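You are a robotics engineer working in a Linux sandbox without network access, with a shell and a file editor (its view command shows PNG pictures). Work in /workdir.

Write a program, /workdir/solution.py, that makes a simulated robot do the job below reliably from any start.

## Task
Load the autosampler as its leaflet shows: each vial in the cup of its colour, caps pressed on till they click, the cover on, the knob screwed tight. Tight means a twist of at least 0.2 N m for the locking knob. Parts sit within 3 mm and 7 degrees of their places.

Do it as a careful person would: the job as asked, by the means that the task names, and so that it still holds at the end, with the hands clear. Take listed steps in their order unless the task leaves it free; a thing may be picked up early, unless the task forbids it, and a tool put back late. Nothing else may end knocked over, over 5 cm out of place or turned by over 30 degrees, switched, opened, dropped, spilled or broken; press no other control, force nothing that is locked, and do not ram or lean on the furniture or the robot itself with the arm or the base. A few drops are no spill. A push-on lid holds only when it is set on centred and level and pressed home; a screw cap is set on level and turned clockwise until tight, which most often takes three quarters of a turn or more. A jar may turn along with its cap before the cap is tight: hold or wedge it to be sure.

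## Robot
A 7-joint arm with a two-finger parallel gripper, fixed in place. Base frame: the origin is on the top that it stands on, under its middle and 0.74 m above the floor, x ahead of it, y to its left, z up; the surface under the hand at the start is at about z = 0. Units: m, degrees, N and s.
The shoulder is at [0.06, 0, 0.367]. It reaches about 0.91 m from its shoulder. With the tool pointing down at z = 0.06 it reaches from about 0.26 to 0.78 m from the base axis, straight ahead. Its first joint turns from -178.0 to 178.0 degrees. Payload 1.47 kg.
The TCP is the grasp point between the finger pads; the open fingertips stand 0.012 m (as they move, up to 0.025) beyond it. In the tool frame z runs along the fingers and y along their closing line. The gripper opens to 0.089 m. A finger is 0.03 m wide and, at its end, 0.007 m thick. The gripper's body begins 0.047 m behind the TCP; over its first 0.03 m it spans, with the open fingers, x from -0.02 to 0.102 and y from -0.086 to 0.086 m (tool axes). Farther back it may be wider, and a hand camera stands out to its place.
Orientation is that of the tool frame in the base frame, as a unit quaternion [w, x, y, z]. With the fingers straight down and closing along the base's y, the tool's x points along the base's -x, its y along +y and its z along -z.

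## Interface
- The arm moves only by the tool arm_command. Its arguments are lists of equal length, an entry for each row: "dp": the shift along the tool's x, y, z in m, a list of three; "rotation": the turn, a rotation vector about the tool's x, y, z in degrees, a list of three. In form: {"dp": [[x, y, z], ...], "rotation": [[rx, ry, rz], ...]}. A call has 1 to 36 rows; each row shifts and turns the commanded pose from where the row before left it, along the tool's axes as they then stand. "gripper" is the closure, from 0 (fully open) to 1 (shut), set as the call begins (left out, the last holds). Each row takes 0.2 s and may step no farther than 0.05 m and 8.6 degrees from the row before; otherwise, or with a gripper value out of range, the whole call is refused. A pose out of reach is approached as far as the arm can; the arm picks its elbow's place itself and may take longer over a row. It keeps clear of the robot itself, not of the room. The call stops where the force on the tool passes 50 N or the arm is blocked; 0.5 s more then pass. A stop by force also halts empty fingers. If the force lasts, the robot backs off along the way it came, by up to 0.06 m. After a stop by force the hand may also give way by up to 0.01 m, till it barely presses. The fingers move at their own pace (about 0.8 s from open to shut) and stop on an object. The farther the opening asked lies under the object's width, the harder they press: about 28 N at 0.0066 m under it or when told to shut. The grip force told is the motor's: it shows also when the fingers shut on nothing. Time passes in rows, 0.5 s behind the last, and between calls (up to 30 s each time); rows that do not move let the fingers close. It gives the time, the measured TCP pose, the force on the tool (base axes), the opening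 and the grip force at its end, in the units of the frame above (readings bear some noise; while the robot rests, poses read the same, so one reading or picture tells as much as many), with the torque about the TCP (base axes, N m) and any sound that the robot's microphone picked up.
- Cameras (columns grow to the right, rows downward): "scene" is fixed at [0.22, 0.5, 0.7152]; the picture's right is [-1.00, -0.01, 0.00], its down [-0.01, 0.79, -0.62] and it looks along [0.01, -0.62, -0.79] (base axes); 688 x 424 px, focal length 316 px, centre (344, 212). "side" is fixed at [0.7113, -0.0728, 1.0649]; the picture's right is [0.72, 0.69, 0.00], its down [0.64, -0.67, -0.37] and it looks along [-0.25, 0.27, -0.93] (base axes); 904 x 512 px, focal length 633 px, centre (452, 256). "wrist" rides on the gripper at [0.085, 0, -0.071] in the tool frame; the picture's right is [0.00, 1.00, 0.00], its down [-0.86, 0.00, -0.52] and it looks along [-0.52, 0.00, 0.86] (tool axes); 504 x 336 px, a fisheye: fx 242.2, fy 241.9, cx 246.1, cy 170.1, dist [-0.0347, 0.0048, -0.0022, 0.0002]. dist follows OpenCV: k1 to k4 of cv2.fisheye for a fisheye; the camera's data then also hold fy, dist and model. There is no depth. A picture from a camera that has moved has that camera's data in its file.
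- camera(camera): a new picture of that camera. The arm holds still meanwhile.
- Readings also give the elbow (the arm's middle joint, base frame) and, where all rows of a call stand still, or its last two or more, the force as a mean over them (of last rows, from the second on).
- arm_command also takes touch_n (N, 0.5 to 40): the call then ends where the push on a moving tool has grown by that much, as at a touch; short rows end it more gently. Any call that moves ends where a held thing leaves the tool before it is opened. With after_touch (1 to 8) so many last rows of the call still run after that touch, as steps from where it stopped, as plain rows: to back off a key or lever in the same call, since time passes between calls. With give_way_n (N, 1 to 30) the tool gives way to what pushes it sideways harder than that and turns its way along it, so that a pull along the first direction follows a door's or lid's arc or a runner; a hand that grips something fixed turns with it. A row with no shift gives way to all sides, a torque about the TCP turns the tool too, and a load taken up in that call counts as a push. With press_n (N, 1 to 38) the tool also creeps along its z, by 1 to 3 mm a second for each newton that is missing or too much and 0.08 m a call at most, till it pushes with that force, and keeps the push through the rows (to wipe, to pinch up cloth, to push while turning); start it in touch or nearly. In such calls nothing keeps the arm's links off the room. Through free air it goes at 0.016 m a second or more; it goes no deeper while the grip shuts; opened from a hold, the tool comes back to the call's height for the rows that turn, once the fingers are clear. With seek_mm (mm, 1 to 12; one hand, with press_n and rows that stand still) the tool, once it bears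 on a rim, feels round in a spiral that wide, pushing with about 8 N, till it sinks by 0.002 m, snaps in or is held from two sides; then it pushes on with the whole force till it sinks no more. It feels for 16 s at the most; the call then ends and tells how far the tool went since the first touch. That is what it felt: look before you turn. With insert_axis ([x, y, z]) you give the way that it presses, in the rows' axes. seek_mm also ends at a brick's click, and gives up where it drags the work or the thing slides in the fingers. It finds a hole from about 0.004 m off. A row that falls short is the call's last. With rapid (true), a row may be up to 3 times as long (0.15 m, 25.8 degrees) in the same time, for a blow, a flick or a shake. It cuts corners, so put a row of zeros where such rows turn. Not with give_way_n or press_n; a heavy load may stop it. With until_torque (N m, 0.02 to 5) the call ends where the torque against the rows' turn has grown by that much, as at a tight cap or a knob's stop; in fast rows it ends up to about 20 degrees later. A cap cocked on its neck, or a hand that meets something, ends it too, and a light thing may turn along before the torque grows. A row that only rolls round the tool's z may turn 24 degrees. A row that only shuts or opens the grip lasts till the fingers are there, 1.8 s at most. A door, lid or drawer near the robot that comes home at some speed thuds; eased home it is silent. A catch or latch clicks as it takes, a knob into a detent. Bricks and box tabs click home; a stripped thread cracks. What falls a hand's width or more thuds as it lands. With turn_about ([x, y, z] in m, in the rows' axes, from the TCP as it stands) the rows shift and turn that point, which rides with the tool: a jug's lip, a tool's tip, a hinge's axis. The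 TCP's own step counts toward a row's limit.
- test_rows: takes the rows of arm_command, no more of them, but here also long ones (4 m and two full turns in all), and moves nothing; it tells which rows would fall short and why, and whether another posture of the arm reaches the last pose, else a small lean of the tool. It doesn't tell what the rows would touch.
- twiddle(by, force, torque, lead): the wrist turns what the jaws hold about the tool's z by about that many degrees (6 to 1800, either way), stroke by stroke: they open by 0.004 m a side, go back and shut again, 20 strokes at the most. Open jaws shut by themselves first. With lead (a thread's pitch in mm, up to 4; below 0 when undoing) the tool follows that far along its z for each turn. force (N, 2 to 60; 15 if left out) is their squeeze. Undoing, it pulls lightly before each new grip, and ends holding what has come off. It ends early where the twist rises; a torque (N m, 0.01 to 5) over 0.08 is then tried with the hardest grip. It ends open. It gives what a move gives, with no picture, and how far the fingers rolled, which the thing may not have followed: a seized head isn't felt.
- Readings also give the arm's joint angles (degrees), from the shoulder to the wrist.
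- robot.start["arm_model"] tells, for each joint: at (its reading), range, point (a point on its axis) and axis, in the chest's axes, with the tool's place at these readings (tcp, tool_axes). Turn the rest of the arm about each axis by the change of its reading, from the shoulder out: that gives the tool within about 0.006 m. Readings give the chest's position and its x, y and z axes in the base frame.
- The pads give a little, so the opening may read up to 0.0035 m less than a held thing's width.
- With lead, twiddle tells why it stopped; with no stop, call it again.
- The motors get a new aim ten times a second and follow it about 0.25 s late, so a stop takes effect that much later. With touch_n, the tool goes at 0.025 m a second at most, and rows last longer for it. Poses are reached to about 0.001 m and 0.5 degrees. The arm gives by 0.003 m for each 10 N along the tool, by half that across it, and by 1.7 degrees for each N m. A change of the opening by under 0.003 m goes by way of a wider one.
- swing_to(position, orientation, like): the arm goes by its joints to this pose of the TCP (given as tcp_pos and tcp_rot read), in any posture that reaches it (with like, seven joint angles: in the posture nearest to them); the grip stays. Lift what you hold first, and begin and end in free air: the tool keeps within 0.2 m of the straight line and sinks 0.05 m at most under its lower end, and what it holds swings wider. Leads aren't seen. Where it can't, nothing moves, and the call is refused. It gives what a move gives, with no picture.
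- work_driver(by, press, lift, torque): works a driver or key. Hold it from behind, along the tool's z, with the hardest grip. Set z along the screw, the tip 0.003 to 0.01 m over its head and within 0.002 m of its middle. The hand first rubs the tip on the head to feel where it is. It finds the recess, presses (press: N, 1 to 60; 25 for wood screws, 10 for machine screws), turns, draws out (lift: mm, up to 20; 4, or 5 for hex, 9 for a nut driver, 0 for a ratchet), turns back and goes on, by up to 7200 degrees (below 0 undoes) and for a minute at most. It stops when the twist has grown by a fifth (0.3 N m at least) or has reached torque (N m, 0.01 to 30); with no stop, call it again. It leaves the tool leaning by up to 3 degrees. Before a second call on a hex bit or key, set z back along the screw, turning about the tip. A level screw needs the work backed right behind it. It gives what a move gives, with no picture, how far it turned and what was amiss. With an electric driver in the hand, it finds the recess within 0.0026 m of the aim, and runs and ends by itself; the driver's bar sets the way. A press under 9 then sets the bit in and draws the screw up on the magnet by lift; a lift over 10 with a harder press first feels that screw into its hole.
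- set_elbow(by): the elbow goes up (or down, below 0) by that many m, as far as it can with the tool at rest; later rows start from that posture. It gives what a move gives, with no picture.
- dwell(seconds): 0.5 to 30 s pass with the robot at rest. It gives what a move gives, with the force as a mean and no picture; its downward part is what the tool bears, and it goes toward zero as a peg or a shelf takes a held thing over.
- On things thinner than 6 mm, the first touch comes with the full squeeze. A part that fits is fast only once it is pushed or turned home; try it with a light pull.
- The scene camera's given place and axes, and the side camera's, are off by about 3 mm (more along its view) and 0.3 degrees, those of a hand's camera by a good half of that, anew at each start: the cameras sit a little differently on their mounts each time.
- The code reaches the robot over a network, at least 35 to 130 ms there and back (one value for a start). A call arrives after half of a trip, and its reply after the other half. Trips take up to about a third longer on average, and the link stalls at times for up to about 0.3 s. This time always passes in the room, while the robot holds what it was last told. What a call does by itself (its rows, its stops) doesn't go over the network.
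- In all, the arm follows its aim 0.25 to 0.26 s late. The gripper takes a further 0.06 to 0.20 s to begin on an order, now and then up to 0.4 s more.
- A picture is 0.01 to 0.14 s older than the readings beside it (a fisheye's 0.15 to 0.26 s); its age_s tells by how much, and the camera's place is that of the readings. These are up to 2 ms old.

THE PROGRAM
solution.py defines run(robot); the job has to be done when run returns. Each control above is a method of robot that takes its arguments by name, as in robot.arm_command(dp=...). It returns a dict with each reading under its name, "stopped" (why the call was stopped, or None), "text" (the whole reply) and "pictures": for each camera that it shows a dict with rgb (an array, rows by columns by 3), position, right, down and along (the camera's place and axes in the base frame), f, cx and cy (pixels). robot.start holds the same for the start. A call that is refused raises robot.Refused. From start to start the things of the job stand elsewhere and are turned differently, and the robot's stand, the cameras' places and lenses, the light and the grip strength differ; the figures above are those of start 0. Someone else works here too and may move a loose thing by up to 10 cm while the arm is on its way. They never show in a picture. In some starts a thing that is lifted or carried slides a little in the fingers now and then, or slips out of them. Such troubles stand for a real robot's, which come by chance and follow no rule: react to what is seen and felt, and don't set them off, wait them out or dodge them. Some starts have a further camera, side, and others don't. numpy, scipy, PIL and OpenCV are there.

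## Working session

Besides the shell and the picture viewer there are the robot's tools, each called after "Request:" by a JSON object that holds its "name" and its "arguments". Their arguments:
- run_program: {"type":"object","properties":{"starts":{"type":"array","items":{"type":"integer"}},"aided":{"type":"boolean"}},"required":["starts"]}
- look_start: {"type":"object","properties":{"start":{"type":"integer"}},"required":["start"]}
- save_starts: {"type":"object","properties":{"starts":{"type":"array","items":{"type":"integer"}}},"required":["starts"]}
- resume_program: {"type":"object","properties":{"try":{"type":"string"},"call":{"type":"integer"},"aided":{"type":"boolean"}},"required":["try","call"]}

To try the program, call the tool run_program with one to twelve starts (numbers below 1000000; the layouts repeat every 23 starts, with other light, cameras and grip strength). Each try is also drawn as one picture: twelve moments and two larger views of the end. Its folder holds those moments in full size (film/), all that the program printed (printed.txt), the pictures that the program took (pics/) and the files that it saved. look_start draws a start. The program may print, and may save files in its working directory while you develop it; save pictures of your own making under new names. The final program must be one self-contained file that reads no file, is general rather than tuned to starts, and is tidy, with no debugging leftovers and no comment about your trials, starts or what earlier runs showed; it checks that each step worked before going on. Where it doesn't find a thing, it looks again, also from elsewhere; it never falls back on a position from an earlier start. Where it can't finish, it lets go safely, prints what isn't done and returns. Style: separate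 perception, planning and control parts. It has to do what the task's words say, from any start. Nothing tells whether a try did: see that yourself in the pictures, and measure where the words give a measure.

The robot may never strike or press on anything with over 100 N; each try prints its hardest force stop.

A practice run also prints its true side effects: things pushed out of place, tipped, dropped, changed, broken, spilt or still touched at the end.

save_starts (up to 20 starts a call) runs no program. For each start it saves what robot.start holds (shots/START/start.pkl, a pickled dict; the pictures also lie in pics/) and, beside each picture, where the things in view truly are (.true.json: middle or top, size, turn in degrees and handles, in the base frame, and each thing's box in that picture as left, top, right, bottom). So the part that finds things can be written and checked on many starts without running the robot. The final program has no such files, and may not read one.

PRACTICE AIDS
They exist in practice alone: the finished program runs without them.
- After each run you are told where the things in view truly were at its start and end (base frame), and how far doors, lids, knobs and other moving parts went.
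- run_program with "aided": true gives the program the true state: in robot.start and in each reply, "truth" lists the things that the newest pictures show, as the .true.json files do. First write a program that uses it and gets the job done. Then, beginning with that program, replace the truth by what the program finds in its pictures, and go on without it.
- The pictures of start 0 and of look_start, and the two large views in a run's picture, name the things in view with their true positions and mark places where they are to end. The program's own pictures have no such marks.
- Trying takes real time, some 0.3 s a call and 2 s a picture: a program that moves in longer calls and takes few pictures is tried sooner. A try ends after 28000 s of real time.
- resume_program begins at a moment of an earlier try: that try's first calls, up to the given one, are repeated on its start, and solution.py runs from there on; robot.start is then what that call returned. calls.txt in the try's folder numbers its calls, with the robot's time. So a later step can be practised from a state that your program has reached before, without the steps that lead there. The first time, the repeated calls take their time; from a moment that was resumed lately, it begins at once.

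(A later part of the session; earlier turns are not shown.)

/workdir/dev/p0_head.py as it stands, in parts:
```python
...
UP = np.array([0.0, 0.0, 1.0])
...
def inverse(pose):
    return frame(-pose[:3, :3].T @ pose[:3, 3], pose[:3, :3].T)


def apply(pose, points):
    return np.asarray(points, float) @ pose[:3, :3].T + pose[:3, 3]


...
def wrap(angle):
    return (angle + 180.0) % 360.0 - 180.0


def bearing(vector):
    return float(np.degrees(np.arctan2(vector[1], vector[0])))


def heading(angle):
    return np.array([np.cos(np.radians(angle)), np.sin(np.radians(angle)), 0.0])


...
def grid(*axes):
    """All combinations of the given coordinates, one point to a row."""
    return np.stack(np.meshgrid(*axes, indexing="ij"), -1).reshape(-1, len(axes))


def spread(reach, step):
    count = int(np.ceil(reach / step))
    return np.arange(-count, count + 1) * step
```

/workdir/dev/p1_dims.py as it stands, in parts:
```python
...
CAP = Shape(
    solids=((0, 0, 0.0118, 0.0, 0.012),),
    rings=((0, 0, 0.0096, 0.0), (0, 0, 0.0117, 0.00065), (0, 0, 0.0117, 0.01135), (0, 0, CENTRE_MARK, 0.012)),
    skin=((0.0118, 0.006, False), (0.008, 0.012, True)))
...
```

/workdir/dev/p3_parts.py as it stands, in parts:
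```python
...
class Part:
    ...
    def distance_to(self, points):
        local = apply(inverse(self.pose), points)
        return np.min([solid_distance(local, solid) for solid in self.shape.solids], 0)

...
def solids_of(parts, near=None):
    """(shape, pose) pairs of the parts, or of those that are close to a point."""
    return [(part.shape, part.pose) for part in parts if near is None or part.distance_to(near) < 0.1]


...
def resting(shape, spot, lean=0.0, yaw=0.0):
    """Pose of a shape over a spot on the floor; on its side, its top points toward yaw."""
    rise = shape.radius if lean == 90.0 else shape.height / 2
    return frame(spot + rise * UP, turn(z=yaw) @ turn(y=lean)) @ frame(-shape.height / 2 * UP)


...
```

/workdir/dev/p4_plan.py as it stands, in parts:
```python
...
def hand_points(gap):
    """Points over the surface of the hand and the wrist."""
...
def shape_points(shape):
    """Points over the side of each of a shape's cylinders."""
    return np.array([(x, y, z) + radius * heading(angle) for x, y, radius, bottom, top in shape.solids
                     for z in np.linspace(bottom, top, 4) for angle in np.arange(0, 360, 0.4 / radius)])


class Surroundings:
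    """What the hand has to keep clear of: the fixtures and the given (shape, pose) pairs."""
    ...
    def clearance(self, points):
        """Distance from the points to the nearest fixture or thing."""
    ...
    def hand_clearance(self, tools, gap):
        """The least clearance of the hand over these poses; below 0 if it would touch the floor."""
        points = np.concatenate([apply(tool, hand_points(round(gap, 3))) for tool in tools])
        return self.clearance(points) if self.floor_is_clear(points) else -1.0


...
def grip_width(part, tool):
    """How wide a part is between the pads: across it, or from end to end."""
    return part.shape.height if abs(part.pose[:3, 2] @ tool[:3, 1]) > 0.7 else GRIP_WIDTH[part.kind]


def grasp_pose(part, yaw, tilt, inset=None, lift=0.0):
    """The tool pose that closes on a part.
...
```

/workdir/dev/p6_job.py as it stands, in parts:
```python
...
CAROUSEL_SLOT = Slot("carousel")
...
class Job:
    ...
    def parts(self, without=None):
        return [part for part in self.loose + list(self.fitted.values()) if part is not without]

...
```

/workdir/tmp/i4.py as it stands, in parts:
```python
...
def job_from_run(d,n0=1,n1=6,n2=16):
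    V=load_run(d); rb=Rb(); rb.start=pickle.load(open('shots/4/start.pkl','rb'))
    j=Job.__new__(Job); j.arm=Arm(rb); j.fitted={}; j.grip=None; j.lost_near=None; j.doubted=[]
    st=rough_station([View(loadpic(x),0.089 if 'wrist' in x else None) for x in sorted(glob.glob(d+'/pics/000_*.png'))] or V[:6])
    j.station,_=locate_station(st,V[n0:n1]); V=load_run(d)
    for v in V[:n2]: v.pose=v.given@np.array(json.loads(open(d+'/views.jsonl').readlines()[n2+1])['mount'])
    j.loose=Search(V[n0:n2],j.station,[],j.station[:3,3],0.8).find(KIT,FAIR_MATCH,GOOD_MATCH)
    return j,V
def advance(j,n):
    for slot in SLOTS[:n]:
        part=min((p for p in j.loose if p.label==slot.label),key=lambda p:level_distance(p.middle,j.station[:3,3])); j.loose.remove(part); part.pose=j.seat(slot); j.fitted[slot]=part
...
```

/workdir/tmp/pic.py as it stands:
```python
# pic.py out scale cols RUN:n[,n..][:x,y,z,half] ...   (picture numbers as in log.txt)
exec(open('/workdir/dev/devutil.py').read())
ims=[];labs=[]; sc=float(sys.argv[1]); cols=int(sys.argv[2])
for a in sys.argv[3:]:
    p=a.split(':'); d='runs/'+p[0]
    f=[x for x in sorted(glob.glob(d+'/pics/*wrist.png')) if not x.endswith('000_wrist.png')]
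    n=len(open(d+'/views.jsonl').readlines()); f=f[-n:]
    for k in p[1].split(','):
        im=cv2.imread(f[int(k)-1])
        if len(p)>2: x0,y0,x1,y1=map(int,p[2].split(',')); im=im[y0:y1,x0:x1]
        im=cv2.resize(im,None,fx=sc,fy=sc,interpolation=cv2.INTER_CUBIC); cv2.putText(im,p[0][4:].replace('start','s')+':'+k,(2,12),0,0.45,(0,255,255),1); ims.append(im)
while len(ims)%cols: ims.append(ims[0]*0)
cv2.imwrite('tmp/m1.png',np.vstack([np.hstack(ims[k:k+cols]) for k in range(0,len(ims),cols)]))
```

Request:
{"name": "run_program", "arguments": {"starts": [1,2,4], "aided": true}}

```text
start 1: the program ran to its end; ended at 864 s after 392 calls; force stops 0; side effects: none; picture: runs/031_start1/film.png
truly, at the start (base frame, m): vial carousel middle [0.655, -0.4, 0.039], turned 180.0 degrees; blank vial middle [0.771, -0.328, 0.032], turned -113.0 degrees; standard vial middle [0.517, -0.09, 0.026], turned 89.0 degrees; autosampler vial middle [0.713, -0.202, 0.032], turned -90.0 degrees; autosampler vial middle [0.427, -0.119, 0.026], turned 128.0 degrees; autosampler vial middle [0.669, -0.116, 0.026], turned 106.0 degrees; autosampler vial middle [0.66, -0.291, 0.032], turned -130.0 degrees; autosampler vial middle [0.76, -0.157, 0.026], turned -27.0 degrees; standard vial middle [0.475, -0.118, 0.026], turned 24.0 degrees; carousel cover middle [0.255, -0.4, 0.015], turned -180.0 degrees; snap cap middle [0.159, -0.103, 0.006], turned -90.0 degrees; snap cap middle [0.521, -0.224, 0.012], turned 34.0 degrees; snap cap middle [0.058, -0.215, 0.006], turned -114.0 degrees; snap cap middle [0.363, -0.142, 0.006], turned -31.0 degrees; snap cap middle [0.414, -0.238, 0.012], turned -111.0 degrees; snap cap middle [0.427, -0.055, 0.006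], turned -132.0 degrees
truly, at the end (base frame, m): vial carousel middle [0.45, -0.375, 0.081], turned -179.0 degrees; blank vial middle [0.45, -0.316, 0.082], turned -128.0 degrees; standard vial middle [0.492, -0.333, 0.082], turned 105.0 degrees; autosampler vial middle [0.391, -0.376, 0.082], turned -109.0 degrees; autosampler vial middle [0.409, -0.419, 0.082], turned 69.0 degrees; autosampler vial middle [0.452, -0.435, 0.082], turned 63.0 degrees; autosampler vial middle [0.494, -0.417, 0.082], turned -150.0 degrees; autosampler vial middle [0.51, -0.375, 0.082], turned -55.0 degrees; standard vial middle [0.408, -0.334, 0.082], turned -14.0 degrees; carousel cover middle [0.255, -0.4, 0.015], turned -180.0 degrees; snap cap middle [0.361, -0.272, 0.012], turned -124.0 degrees; snap cap middle [0.408, -0.334, 0.107], turned 9.0 degrees; snap cap middle [0.51, -0.375, 0.107], turned -66.0 degrees; snap cap middle [0.407, -0.419, 0.109], turned -63.0 degrees; snap cap middle [0.391, -0.376, 0.107], turned -127.0 degrees; snap cap middle [0.453, -0.352, 0.068], turned -11.0 degrees
The autosampler is loaded.

start 2: the program ran to its end; ended at 814 s after 371 calls; force stops 0; side effects: as cap4 on the floor; picture: runs/031_start2/film.png
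truly, at the start (base frame, m): vial carousel middle [0.758, -0.15, 0.039], turned 75.0 degrees; blank vial middle [0.742, 0.046, 0.032], turned 6.0 degrees; standard vial middle [0.646, 0.05, 0.032], turned -77.0 degrees; autosampler vial middle [0.793, 0.028, 0.032], turned -180.0 degrees; autosampler vial middle [0.651, 0.114, 0.026], turned 1.0 degrees; autosampler vial middle [0.476, 0.039, 0.032], turned 141.0 degrees; autosampler vial middle [0.725, 0.193, 0.026], turned 173.0 degrees; autosampler vial middle [0.418, 0.163, 0.026], turned -121.0 degrees; standard vial middle [0.603, 0.133, 0.026], turned -87.0 degrees; carousel cover middle [0.305, -0.15, 0.015], turned 180.0 degrees; snap cap middle [0.408, 0.017, 0.012], turned 16.0 degrees; snap cap middle [0.635, -0.011, 0.012], turned -14.0 degrees; snap cap middle [0.096, -0.249, 0.006], turned -140.0 degrees; snap cap middle [0.194, -0.049, 0.012], turned 150.0 degrees; snap cap middle [0.562, 0.023, 0.012], turned 35.0 degrees; snap cap middle [0.113, -0.172, 0.006], turned 142.0 degrees
truly, at the end (base frame, m): vial carousel middle [0.5, -0.125, 0.081], turned -179.0 degrees; blank vial middle [0.499, -0.066, 0.082], turned -37.0 degrees; standard vial middle [0.457, -0.084, 0.082], turned -90.0 degrees; autosampler vial middle [0.441, -0.127, 0.082], turned 158.0 degrees; autosampler vial middle [0.459, -0.169, 0.082], turned 1.0 degrees; autosampler vial middle [0.502, -0.185, 0.082], turned 105.0 degrees; autosampler vial middle [0.544, -0.167, 0.082], turned 136.0 degrees; autosampler vial middle [0.561, -0.124, 0.082], turned -158.0 degrees; standard vial middle [0.542, -0.081, 0.082], turned -94.0 degrees; carousel cover middle [0.305, -0.15, 0.015], turned -180.0 degrees; snap cap middle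 [0.174, 0.062, 0.018], turned 4.0 degrees; snap cap middle [0.535, -0.118, 0.068], turned -9.0 degrees; snap cap middle [0.528, -0.135, 0.062], turned -18.0 degrees; snap cap middle [0.459, -0.169, 0.107], turned 149.0 degrees; snap cap middle [1.18, 0.176, -0.734], turned -169.0 degrees; snap cap middle [0.542, -0.168, 0.109], turned -164.0 degrees
The autosampler is loaded.

start 4: the program ran to its end; ended at 791 s after 369 calls; force stops 0; side effects: none; picture: runs/031_start4/film.png
truly, at the start (base frame, m): vial carousel middle [0.705, -0.35, 0.039], turned 180.0 degrees; blank vial middle [0.554, -0.027, 0.026], turned 45.0 degrees; standard vial middle [0.645, -0.067, 0.026], turned 177.0 degrees; autosampler vial middle [0.516, -0.15, 0.032], turned -44.0 degrees; autosampler vial middle [0.82, -0.27, 0.032], turned 67.0 degrees; autosampler vial middle [0.549, -0.206, 0.032], turned -147.0 degrees; autosampler vial middle [0.776, -0.182, 0.032], turned -97.0 degrees; autosampler vial middle [0.602, -0.166, 0.032], turned -132.0 degrees; standard vial middle [0.703, -0.038, 0.026], turned -44.0 degrees; carousel cover middle [0.305, -0.35, 0.015], turned 180.0 degrees; snap cap middle [0.106, -0.357, 0.006], turned -80.0 degrees; snap cap middle [0.642, -0.184, 0.012], turned 91.0 degrees; snap cap middle [0.188, -0.403, 0.012], turned 46.0 degrees; snap cap middle [0.431, -0.048, 0.006], turned -85.0 degrees; snap cap middle [0.375, -0.083, 0.006], turned 175.0 degrees; snap cap middle [0.377, -0.028, 0.006], turned -147.0 degrees
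truly, at the end (base frame, m): vial carousel middle [0.5, -0.325, 0.081], turned -180.0 degrees; blank vial middle [0.5, -0.264, 0.082], turned 17.0 degrees; standard vial middle [0.458, -0.283, 0.082], turned 154.0 degrees; autosampler vial middle [0.44, -0.325, 0.082], turned -66.0 degrees; autosampler vial middle [0.458, -0.368, 0.082], turned -9.0 degrees; autosampler vial middle [0.5, -0.384, 0.082], turned 169.0 degrees; autosampler vial middle [0.542, -0.367, 0.082], turned -141.0 degrees; autosampler vial middle [0.56, -0.325, 0.082], turned -146.0 degrees; standard vial middle [0.542, -0.281, 0.082], turned -36.0 degrees; carousel cover middle [0.305, -0.35, 0.015], turned -180.0 degrees; snap cap middle [0.481, -0.305, 0.069], turned 120.0 degrees; snap cap middle [0.479, -0.28, 0.068], turned 107.0 degrees; snap cap middle [0.5, -0.386, 0.109], turned 76.0 degrees; snap cap middle [0.473, -0.259, 0.069], turned -13.0 degrees; snap cap middle [0.439, -0.325, 0.107], turned 155.0 degrees; snap cap middle [0.519, -0.306, 0.068], turned 95.0 degrees
The autosampler is loaded.
```

```bash
cd /workdir; for r in 1 2 4; do grep -E "share of rows|INJECT" runs/031_start$r/log.txt | paste - - | cut -c1-160; done; python3 - <<'E'
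import json,re
for r in (1,2,4):
    L=open(f'/workdir/runs/031_start{r}/views.jsonl').readlines(); print(r,len(L))
E
OMP_NUM_THREADS=1 python3 tmp/pic.py 1.25 3 031_start1:$(wc -l < runs/031_start1/views.jsonl) 031_start2:$(wc -l < runs/031_start2/views.jsonl) 031_start4:$(wc -l < runs/031_start4/views.jsonl) 031_start1:$(( $(wc -l < runs/031_start1/views.jsonl) - 2 )) 031_start2:$(( $(wc -l < runs/031_start2/views.jsonl) - 2 )) 031_start4:$(( $(wc -l < runs/031_start4/views.jsonl) - 2 ))
```

```text
share of rows over the carousel 6 21	INJECT DROP white cap [ 14. -75. 174.] goal [  1. -60. 143.]
share of rows over the carousel 8 22	INJECT DROP red cap [ 44. -43. 143.] goal [ 43. -42. 144.]
share of rows over the carousel 8 21	INJECT DROP blue cap [ 58.   3. 143.] goal [ 59.   2. 142.]
share of rows over the carousel 10 27	INJECT DROP blue cap [ 43.  44. 150.] goal [ 41.  44. 143.]
share of rows over the carousel 12 32	INJECT DROP blue cap [-30. -40. 230.] goal [ -2.  60. 143.]
share of rows over the carousel 9 28	INJECT DROP blue cap [-46.  43. 151.] goal [-43.  42. 143.]
share of rows over the carousel 11 33	INJECT DROP blue cap [-59.  -0. 157.] goal [-61.  -1. 144.]
share of rows over the carousel 7 23	INJECT DROP red cap [-44. -41. 157.] goal [-43. -43. 143.]
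share of rows over the carousel 7 21	INJECT DROP white cap [ 19. -79. 180.] goal [  2. -60. 143.]
share of rows over the carousel 9 23	INJECT DROP red cap [ -3. -53. 181.] goal [ 44. -41. 143.]
share of rows over the carousel 11 24	INJECT DROP blue cap [ -7. -62. 220.] goal [ 59.   2. 143.]
share of rows over the carousel 10 27	INJECT DROP blue cap [ 41.  44. 150.] goal [ 41.  44. 143.]
share of rows over the carousel 11 33	INJECT DROP blue cap [ -2.  51. 177.] goal [ -2.  60. 143.]
share of rows over the carousel 11 28	INJECT DROP blue cap [-42.  42. 160.] goal [-44.  42. 143.]
share of rows over the carousel 10 34	INJECT DROP blue cap [-57.   2. 163.] goal [-60.  -1. 143.]
share of rows over the carousel 7 24	INJECT DROP red cap [-38. -51. 157.] goal [-41. -43. 143.]
share of rows over the carousel 10 30	INJECT DROP white cap [ 34. -33. 180.] goal [  0. -60. 143.]
share of rows over the carousel 9 23	INJECT DROP red cap [ 13. -51. 181.] goal [ 42. -42. 142.]
share of rows over the carousel 8 25	INJECT DROP blue cap [ 61.   0. 141.] goal [ 60.   0. 143.]
share of rows over the carousel 10 28	INJECT DROP blue cap [ 24. -53. 230.] goal [ 42.  43. 144.]
share of rows over the carousel 7 26	INJECT DROP blue cap [ -1.  61. 155.] goal [ -1.  61. 142.]
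share of rows over the carousel 11 30	INJECT DROP blue cap [-28. -47. 229.] goal [-43.  42. 143.]
share of rows over the carousel 9 28	INJECT DROP blue cap [-34. -25. 180.] goal [-59.  -1. 144.]
share of rows over the carousel 6 26	INJECT DROP red cap [-47. -43. 142.] goal [-43. -42. 143.]
1 112
2 110
4 108
```

View /workdir/tmp/m1.png

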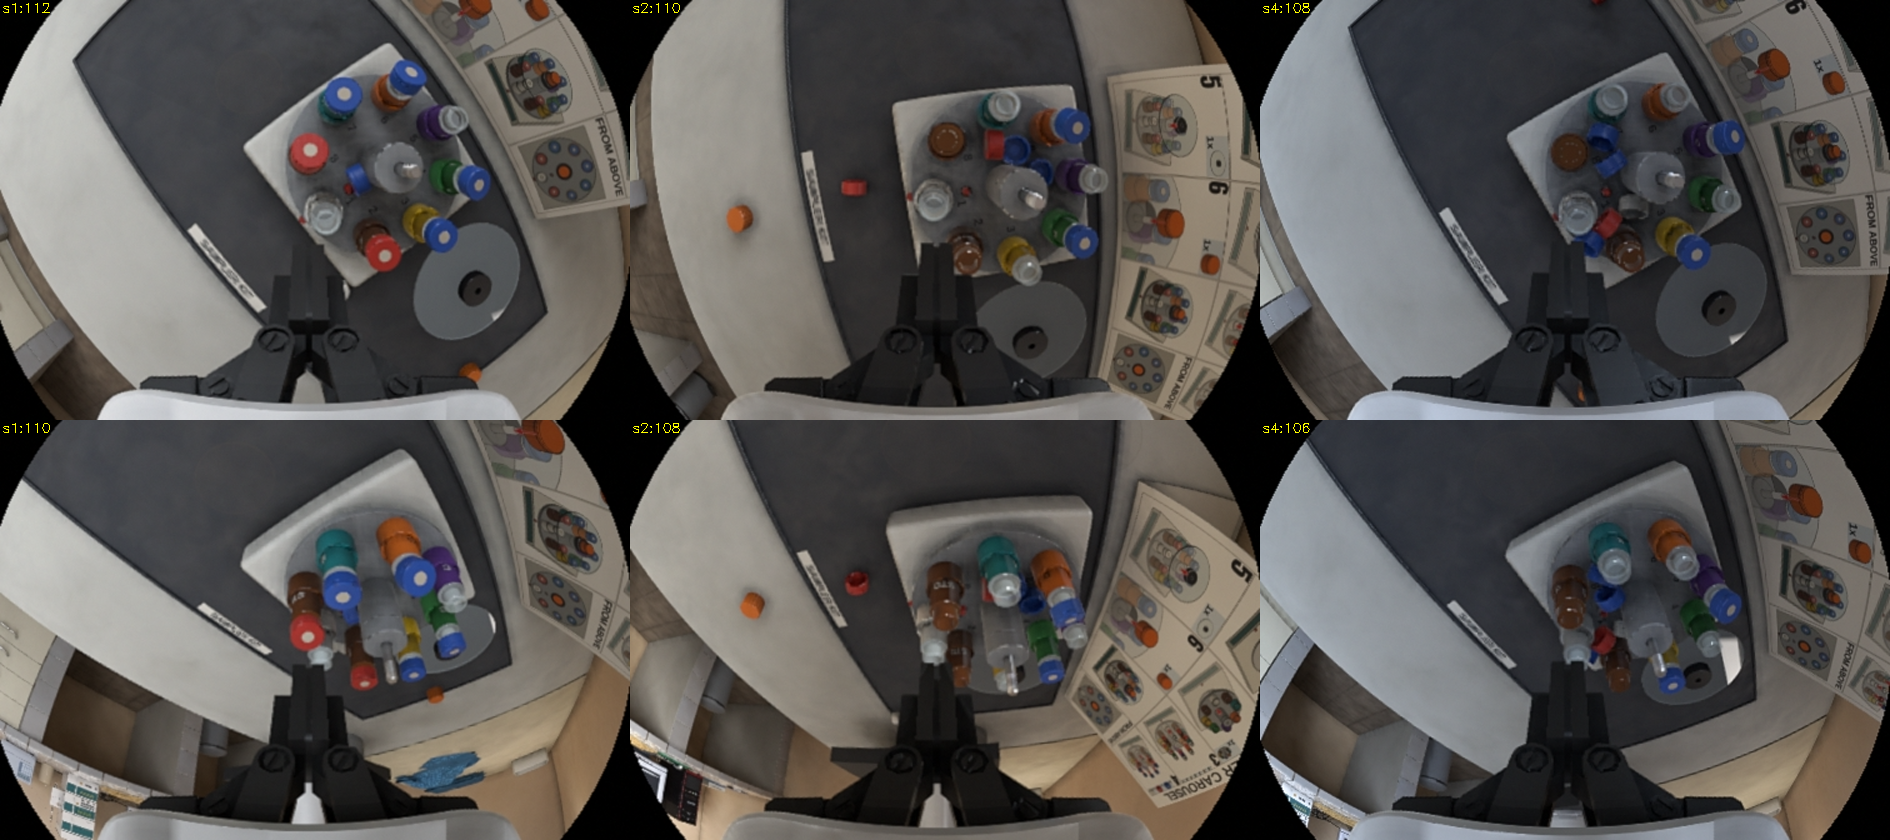

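```bash
cd /workdir; cat > tmp/j7.py <<'E'
exec(open('/workdir/tmp/i4.py').read().split("if __name__")[0])
j,V=job_from_run('runs/031_start2'); advance(j,13); j.loose=[]
rng=np.random.default_rng(1); car=j.fitted[CAROUSEL_SLOT]
PAD_HALF_WIDTH=0.015; hand_points.cache_clear()
S=Surroundings(j.station,solids_of(j.parts()))
res=[]
while len(res)<24:
    r,a=rng.uniform(0.023,0.05),rng.uniform(0,360); lean=rng.choice([0.,90.,90.,90.,180.])
    p=Part('cap',resting(CAP,apply(car.pose,r*heading(a)+0.008*UP),lean,rng.uniform(0,360)),1,'blue')
    if car.distance_to(apply(p.pose,shape_points(CAP))+0.003*UP).min()<0: continue
    best=(-1,None); out=p.middle-car.middle
    for yaw,tilt,inset,lift in grid(bearing(out)+spread(45.,7.5),(-15.,-7.5,0.,7.5,15.),np.arange(0.004,0.029,0.002),(0.001,0.006) if lean==90 else (0.001,)):
        t=grasp_pose(p,yaw,tilt,inset,lift); l=apply(inverse(t)@p.pose,shape_points(CAP)); w=np.ptp(l[:,1])
        pts=hand_points(round(w+0.005,3)); pts=pts[pts[:,2]>-0.04]
        c=S.clearance(apply(t,pts))
        if c>best[0]:
            pts=hand_points(round(grip_width(p,t),3)); c=min(c,S.clearance(apply(t,pts[pts[:,2]>-0.04])),S.hand_clearance([t],w+0.005))
            if c>best[0]: best=(c,(round(wrap(yaw-bearing(out))),tilt,round(inset*1e3),round(w*1e3)))
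    res.append(best[0]); print('r%.0f a%.0f lean%d'%(r*1e3,(a+22.5)%45-22.5,lean),'%.1f'%(best[0]*1e3),best[1],flush=True)
print(np.mean(np.array(res)>0.001))
E
OMP_NUM_THREADS=1 timeout 550 python3 tmp/j7.py
```

```text
r37 a-18 lean0 -3.2 (0, np.float64(0.0), 26, 23)
r31 a17 lean0 -2.6 (0, np.float64(0.0), 20, 23)
r34 a18 lean0 -2.3 (0, np.float64(0.0), 22, 23)
r31 a-17 lean180 -2.7 (0, np.float64(0.0), 20, 23)
r28 a4 lean0 -1.8 (-8, np.float64(0.0), 10, 23)
r31 a-5 lean0 -1.4 (15, np.float64(0.0), 10, 23)
r30 a3 lean180 -3.3 (-8, np.float64(-7.5), 12, 23)
r27 a-6 lean90 -1.5 (15, np.float64(-15.0), 22, 26)
r30 a7 lean180 -4.1 (-15, np.float64(-7.5), 14, 23)
r33 a-21 lean180 -2.6 (0, np.float64(-7.5), 4, 23)
r32 a16 lean180 -2.7 (0, np.float64(0.0), 20, 23)
r30 a2 lean0 -1.9 (0, np.float64(0.0), 16, 23)
r30 a5 lean0 -3.8 (-15, np.float64(-15.0), 20, 23)
r33 a17 lean90 -3.1 (-30, np.float64(-7.5), 16, 22)
r35 a-14 lean90 -4.0 (30, np.float64(-15.0), 28, 26)
r33 a-19 lean180 -2.7 (0, np.float64(-7.5), 4, 23)
r31 a-17 lean90 -2.4 (0, np.float64(-7.5), 6, 26)
r37 a13 lean90 -3.5 (-30, np.float64(-15.0), 28, 26)
r34 a16 lean0 -2.4 (0, np.float64(0.0), 22, 23)
r29 a-12 lean0 -4.3 (0, np.float64(7.5), 16, 23)
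r31 a7 lean90 -1.4 (-15, np.float64(-15.0), 20, 26)
r31 a-1 lean90 -2.5 (0, np.float64(-7.5), 12, 19)
r29 a11 lean90 -3.6 (-22, np.float64(-15.0), 26, 26)
r31 a12 lean90 -3.4 (-22, np.float64(-15.0), 26, 25)
0.0
```

```bash
cd /workdir && cat build.sh && sh build.sh && wc -l solution.py && python3 -c "import ast;ast.parse(open('solution.py').read())" && ls && ls dev old
```

```text
#!/bin/sh
# build.sh            -> final program;  build.sh dev [experiment] -> with the development log
cd /workdir
if [ "$1" = dev ]; then cat dev/p[0-9]_*.py dev/hook.py $2 > solution.py; else cat dev/p[0-9]_*.py | grep -v '^ *note(' > solution.py; fi
python3 -m py_compile solution.py && wc -l solution.py
1922 solution.py
1922 solution.py
__pycache__
build.sh
data
dev
old
pics
runs
shots
solution.py
start0
tmp
dev:
devutil.py
e1.py
e10.py
e11.py
e12.py
e13.py
e2.py
e3.py
e4.py
e5.py
e6.py
e7.py
e8.py
e9.py
hook.py
lib0.py
p0_head.py
p1_dims.py
p2_view.py
p3_parts.py
p4_plan.py
p5_ctrl.py
p6_job.py

old:
dev_021
dev_025
dev_028
final_029.py
```

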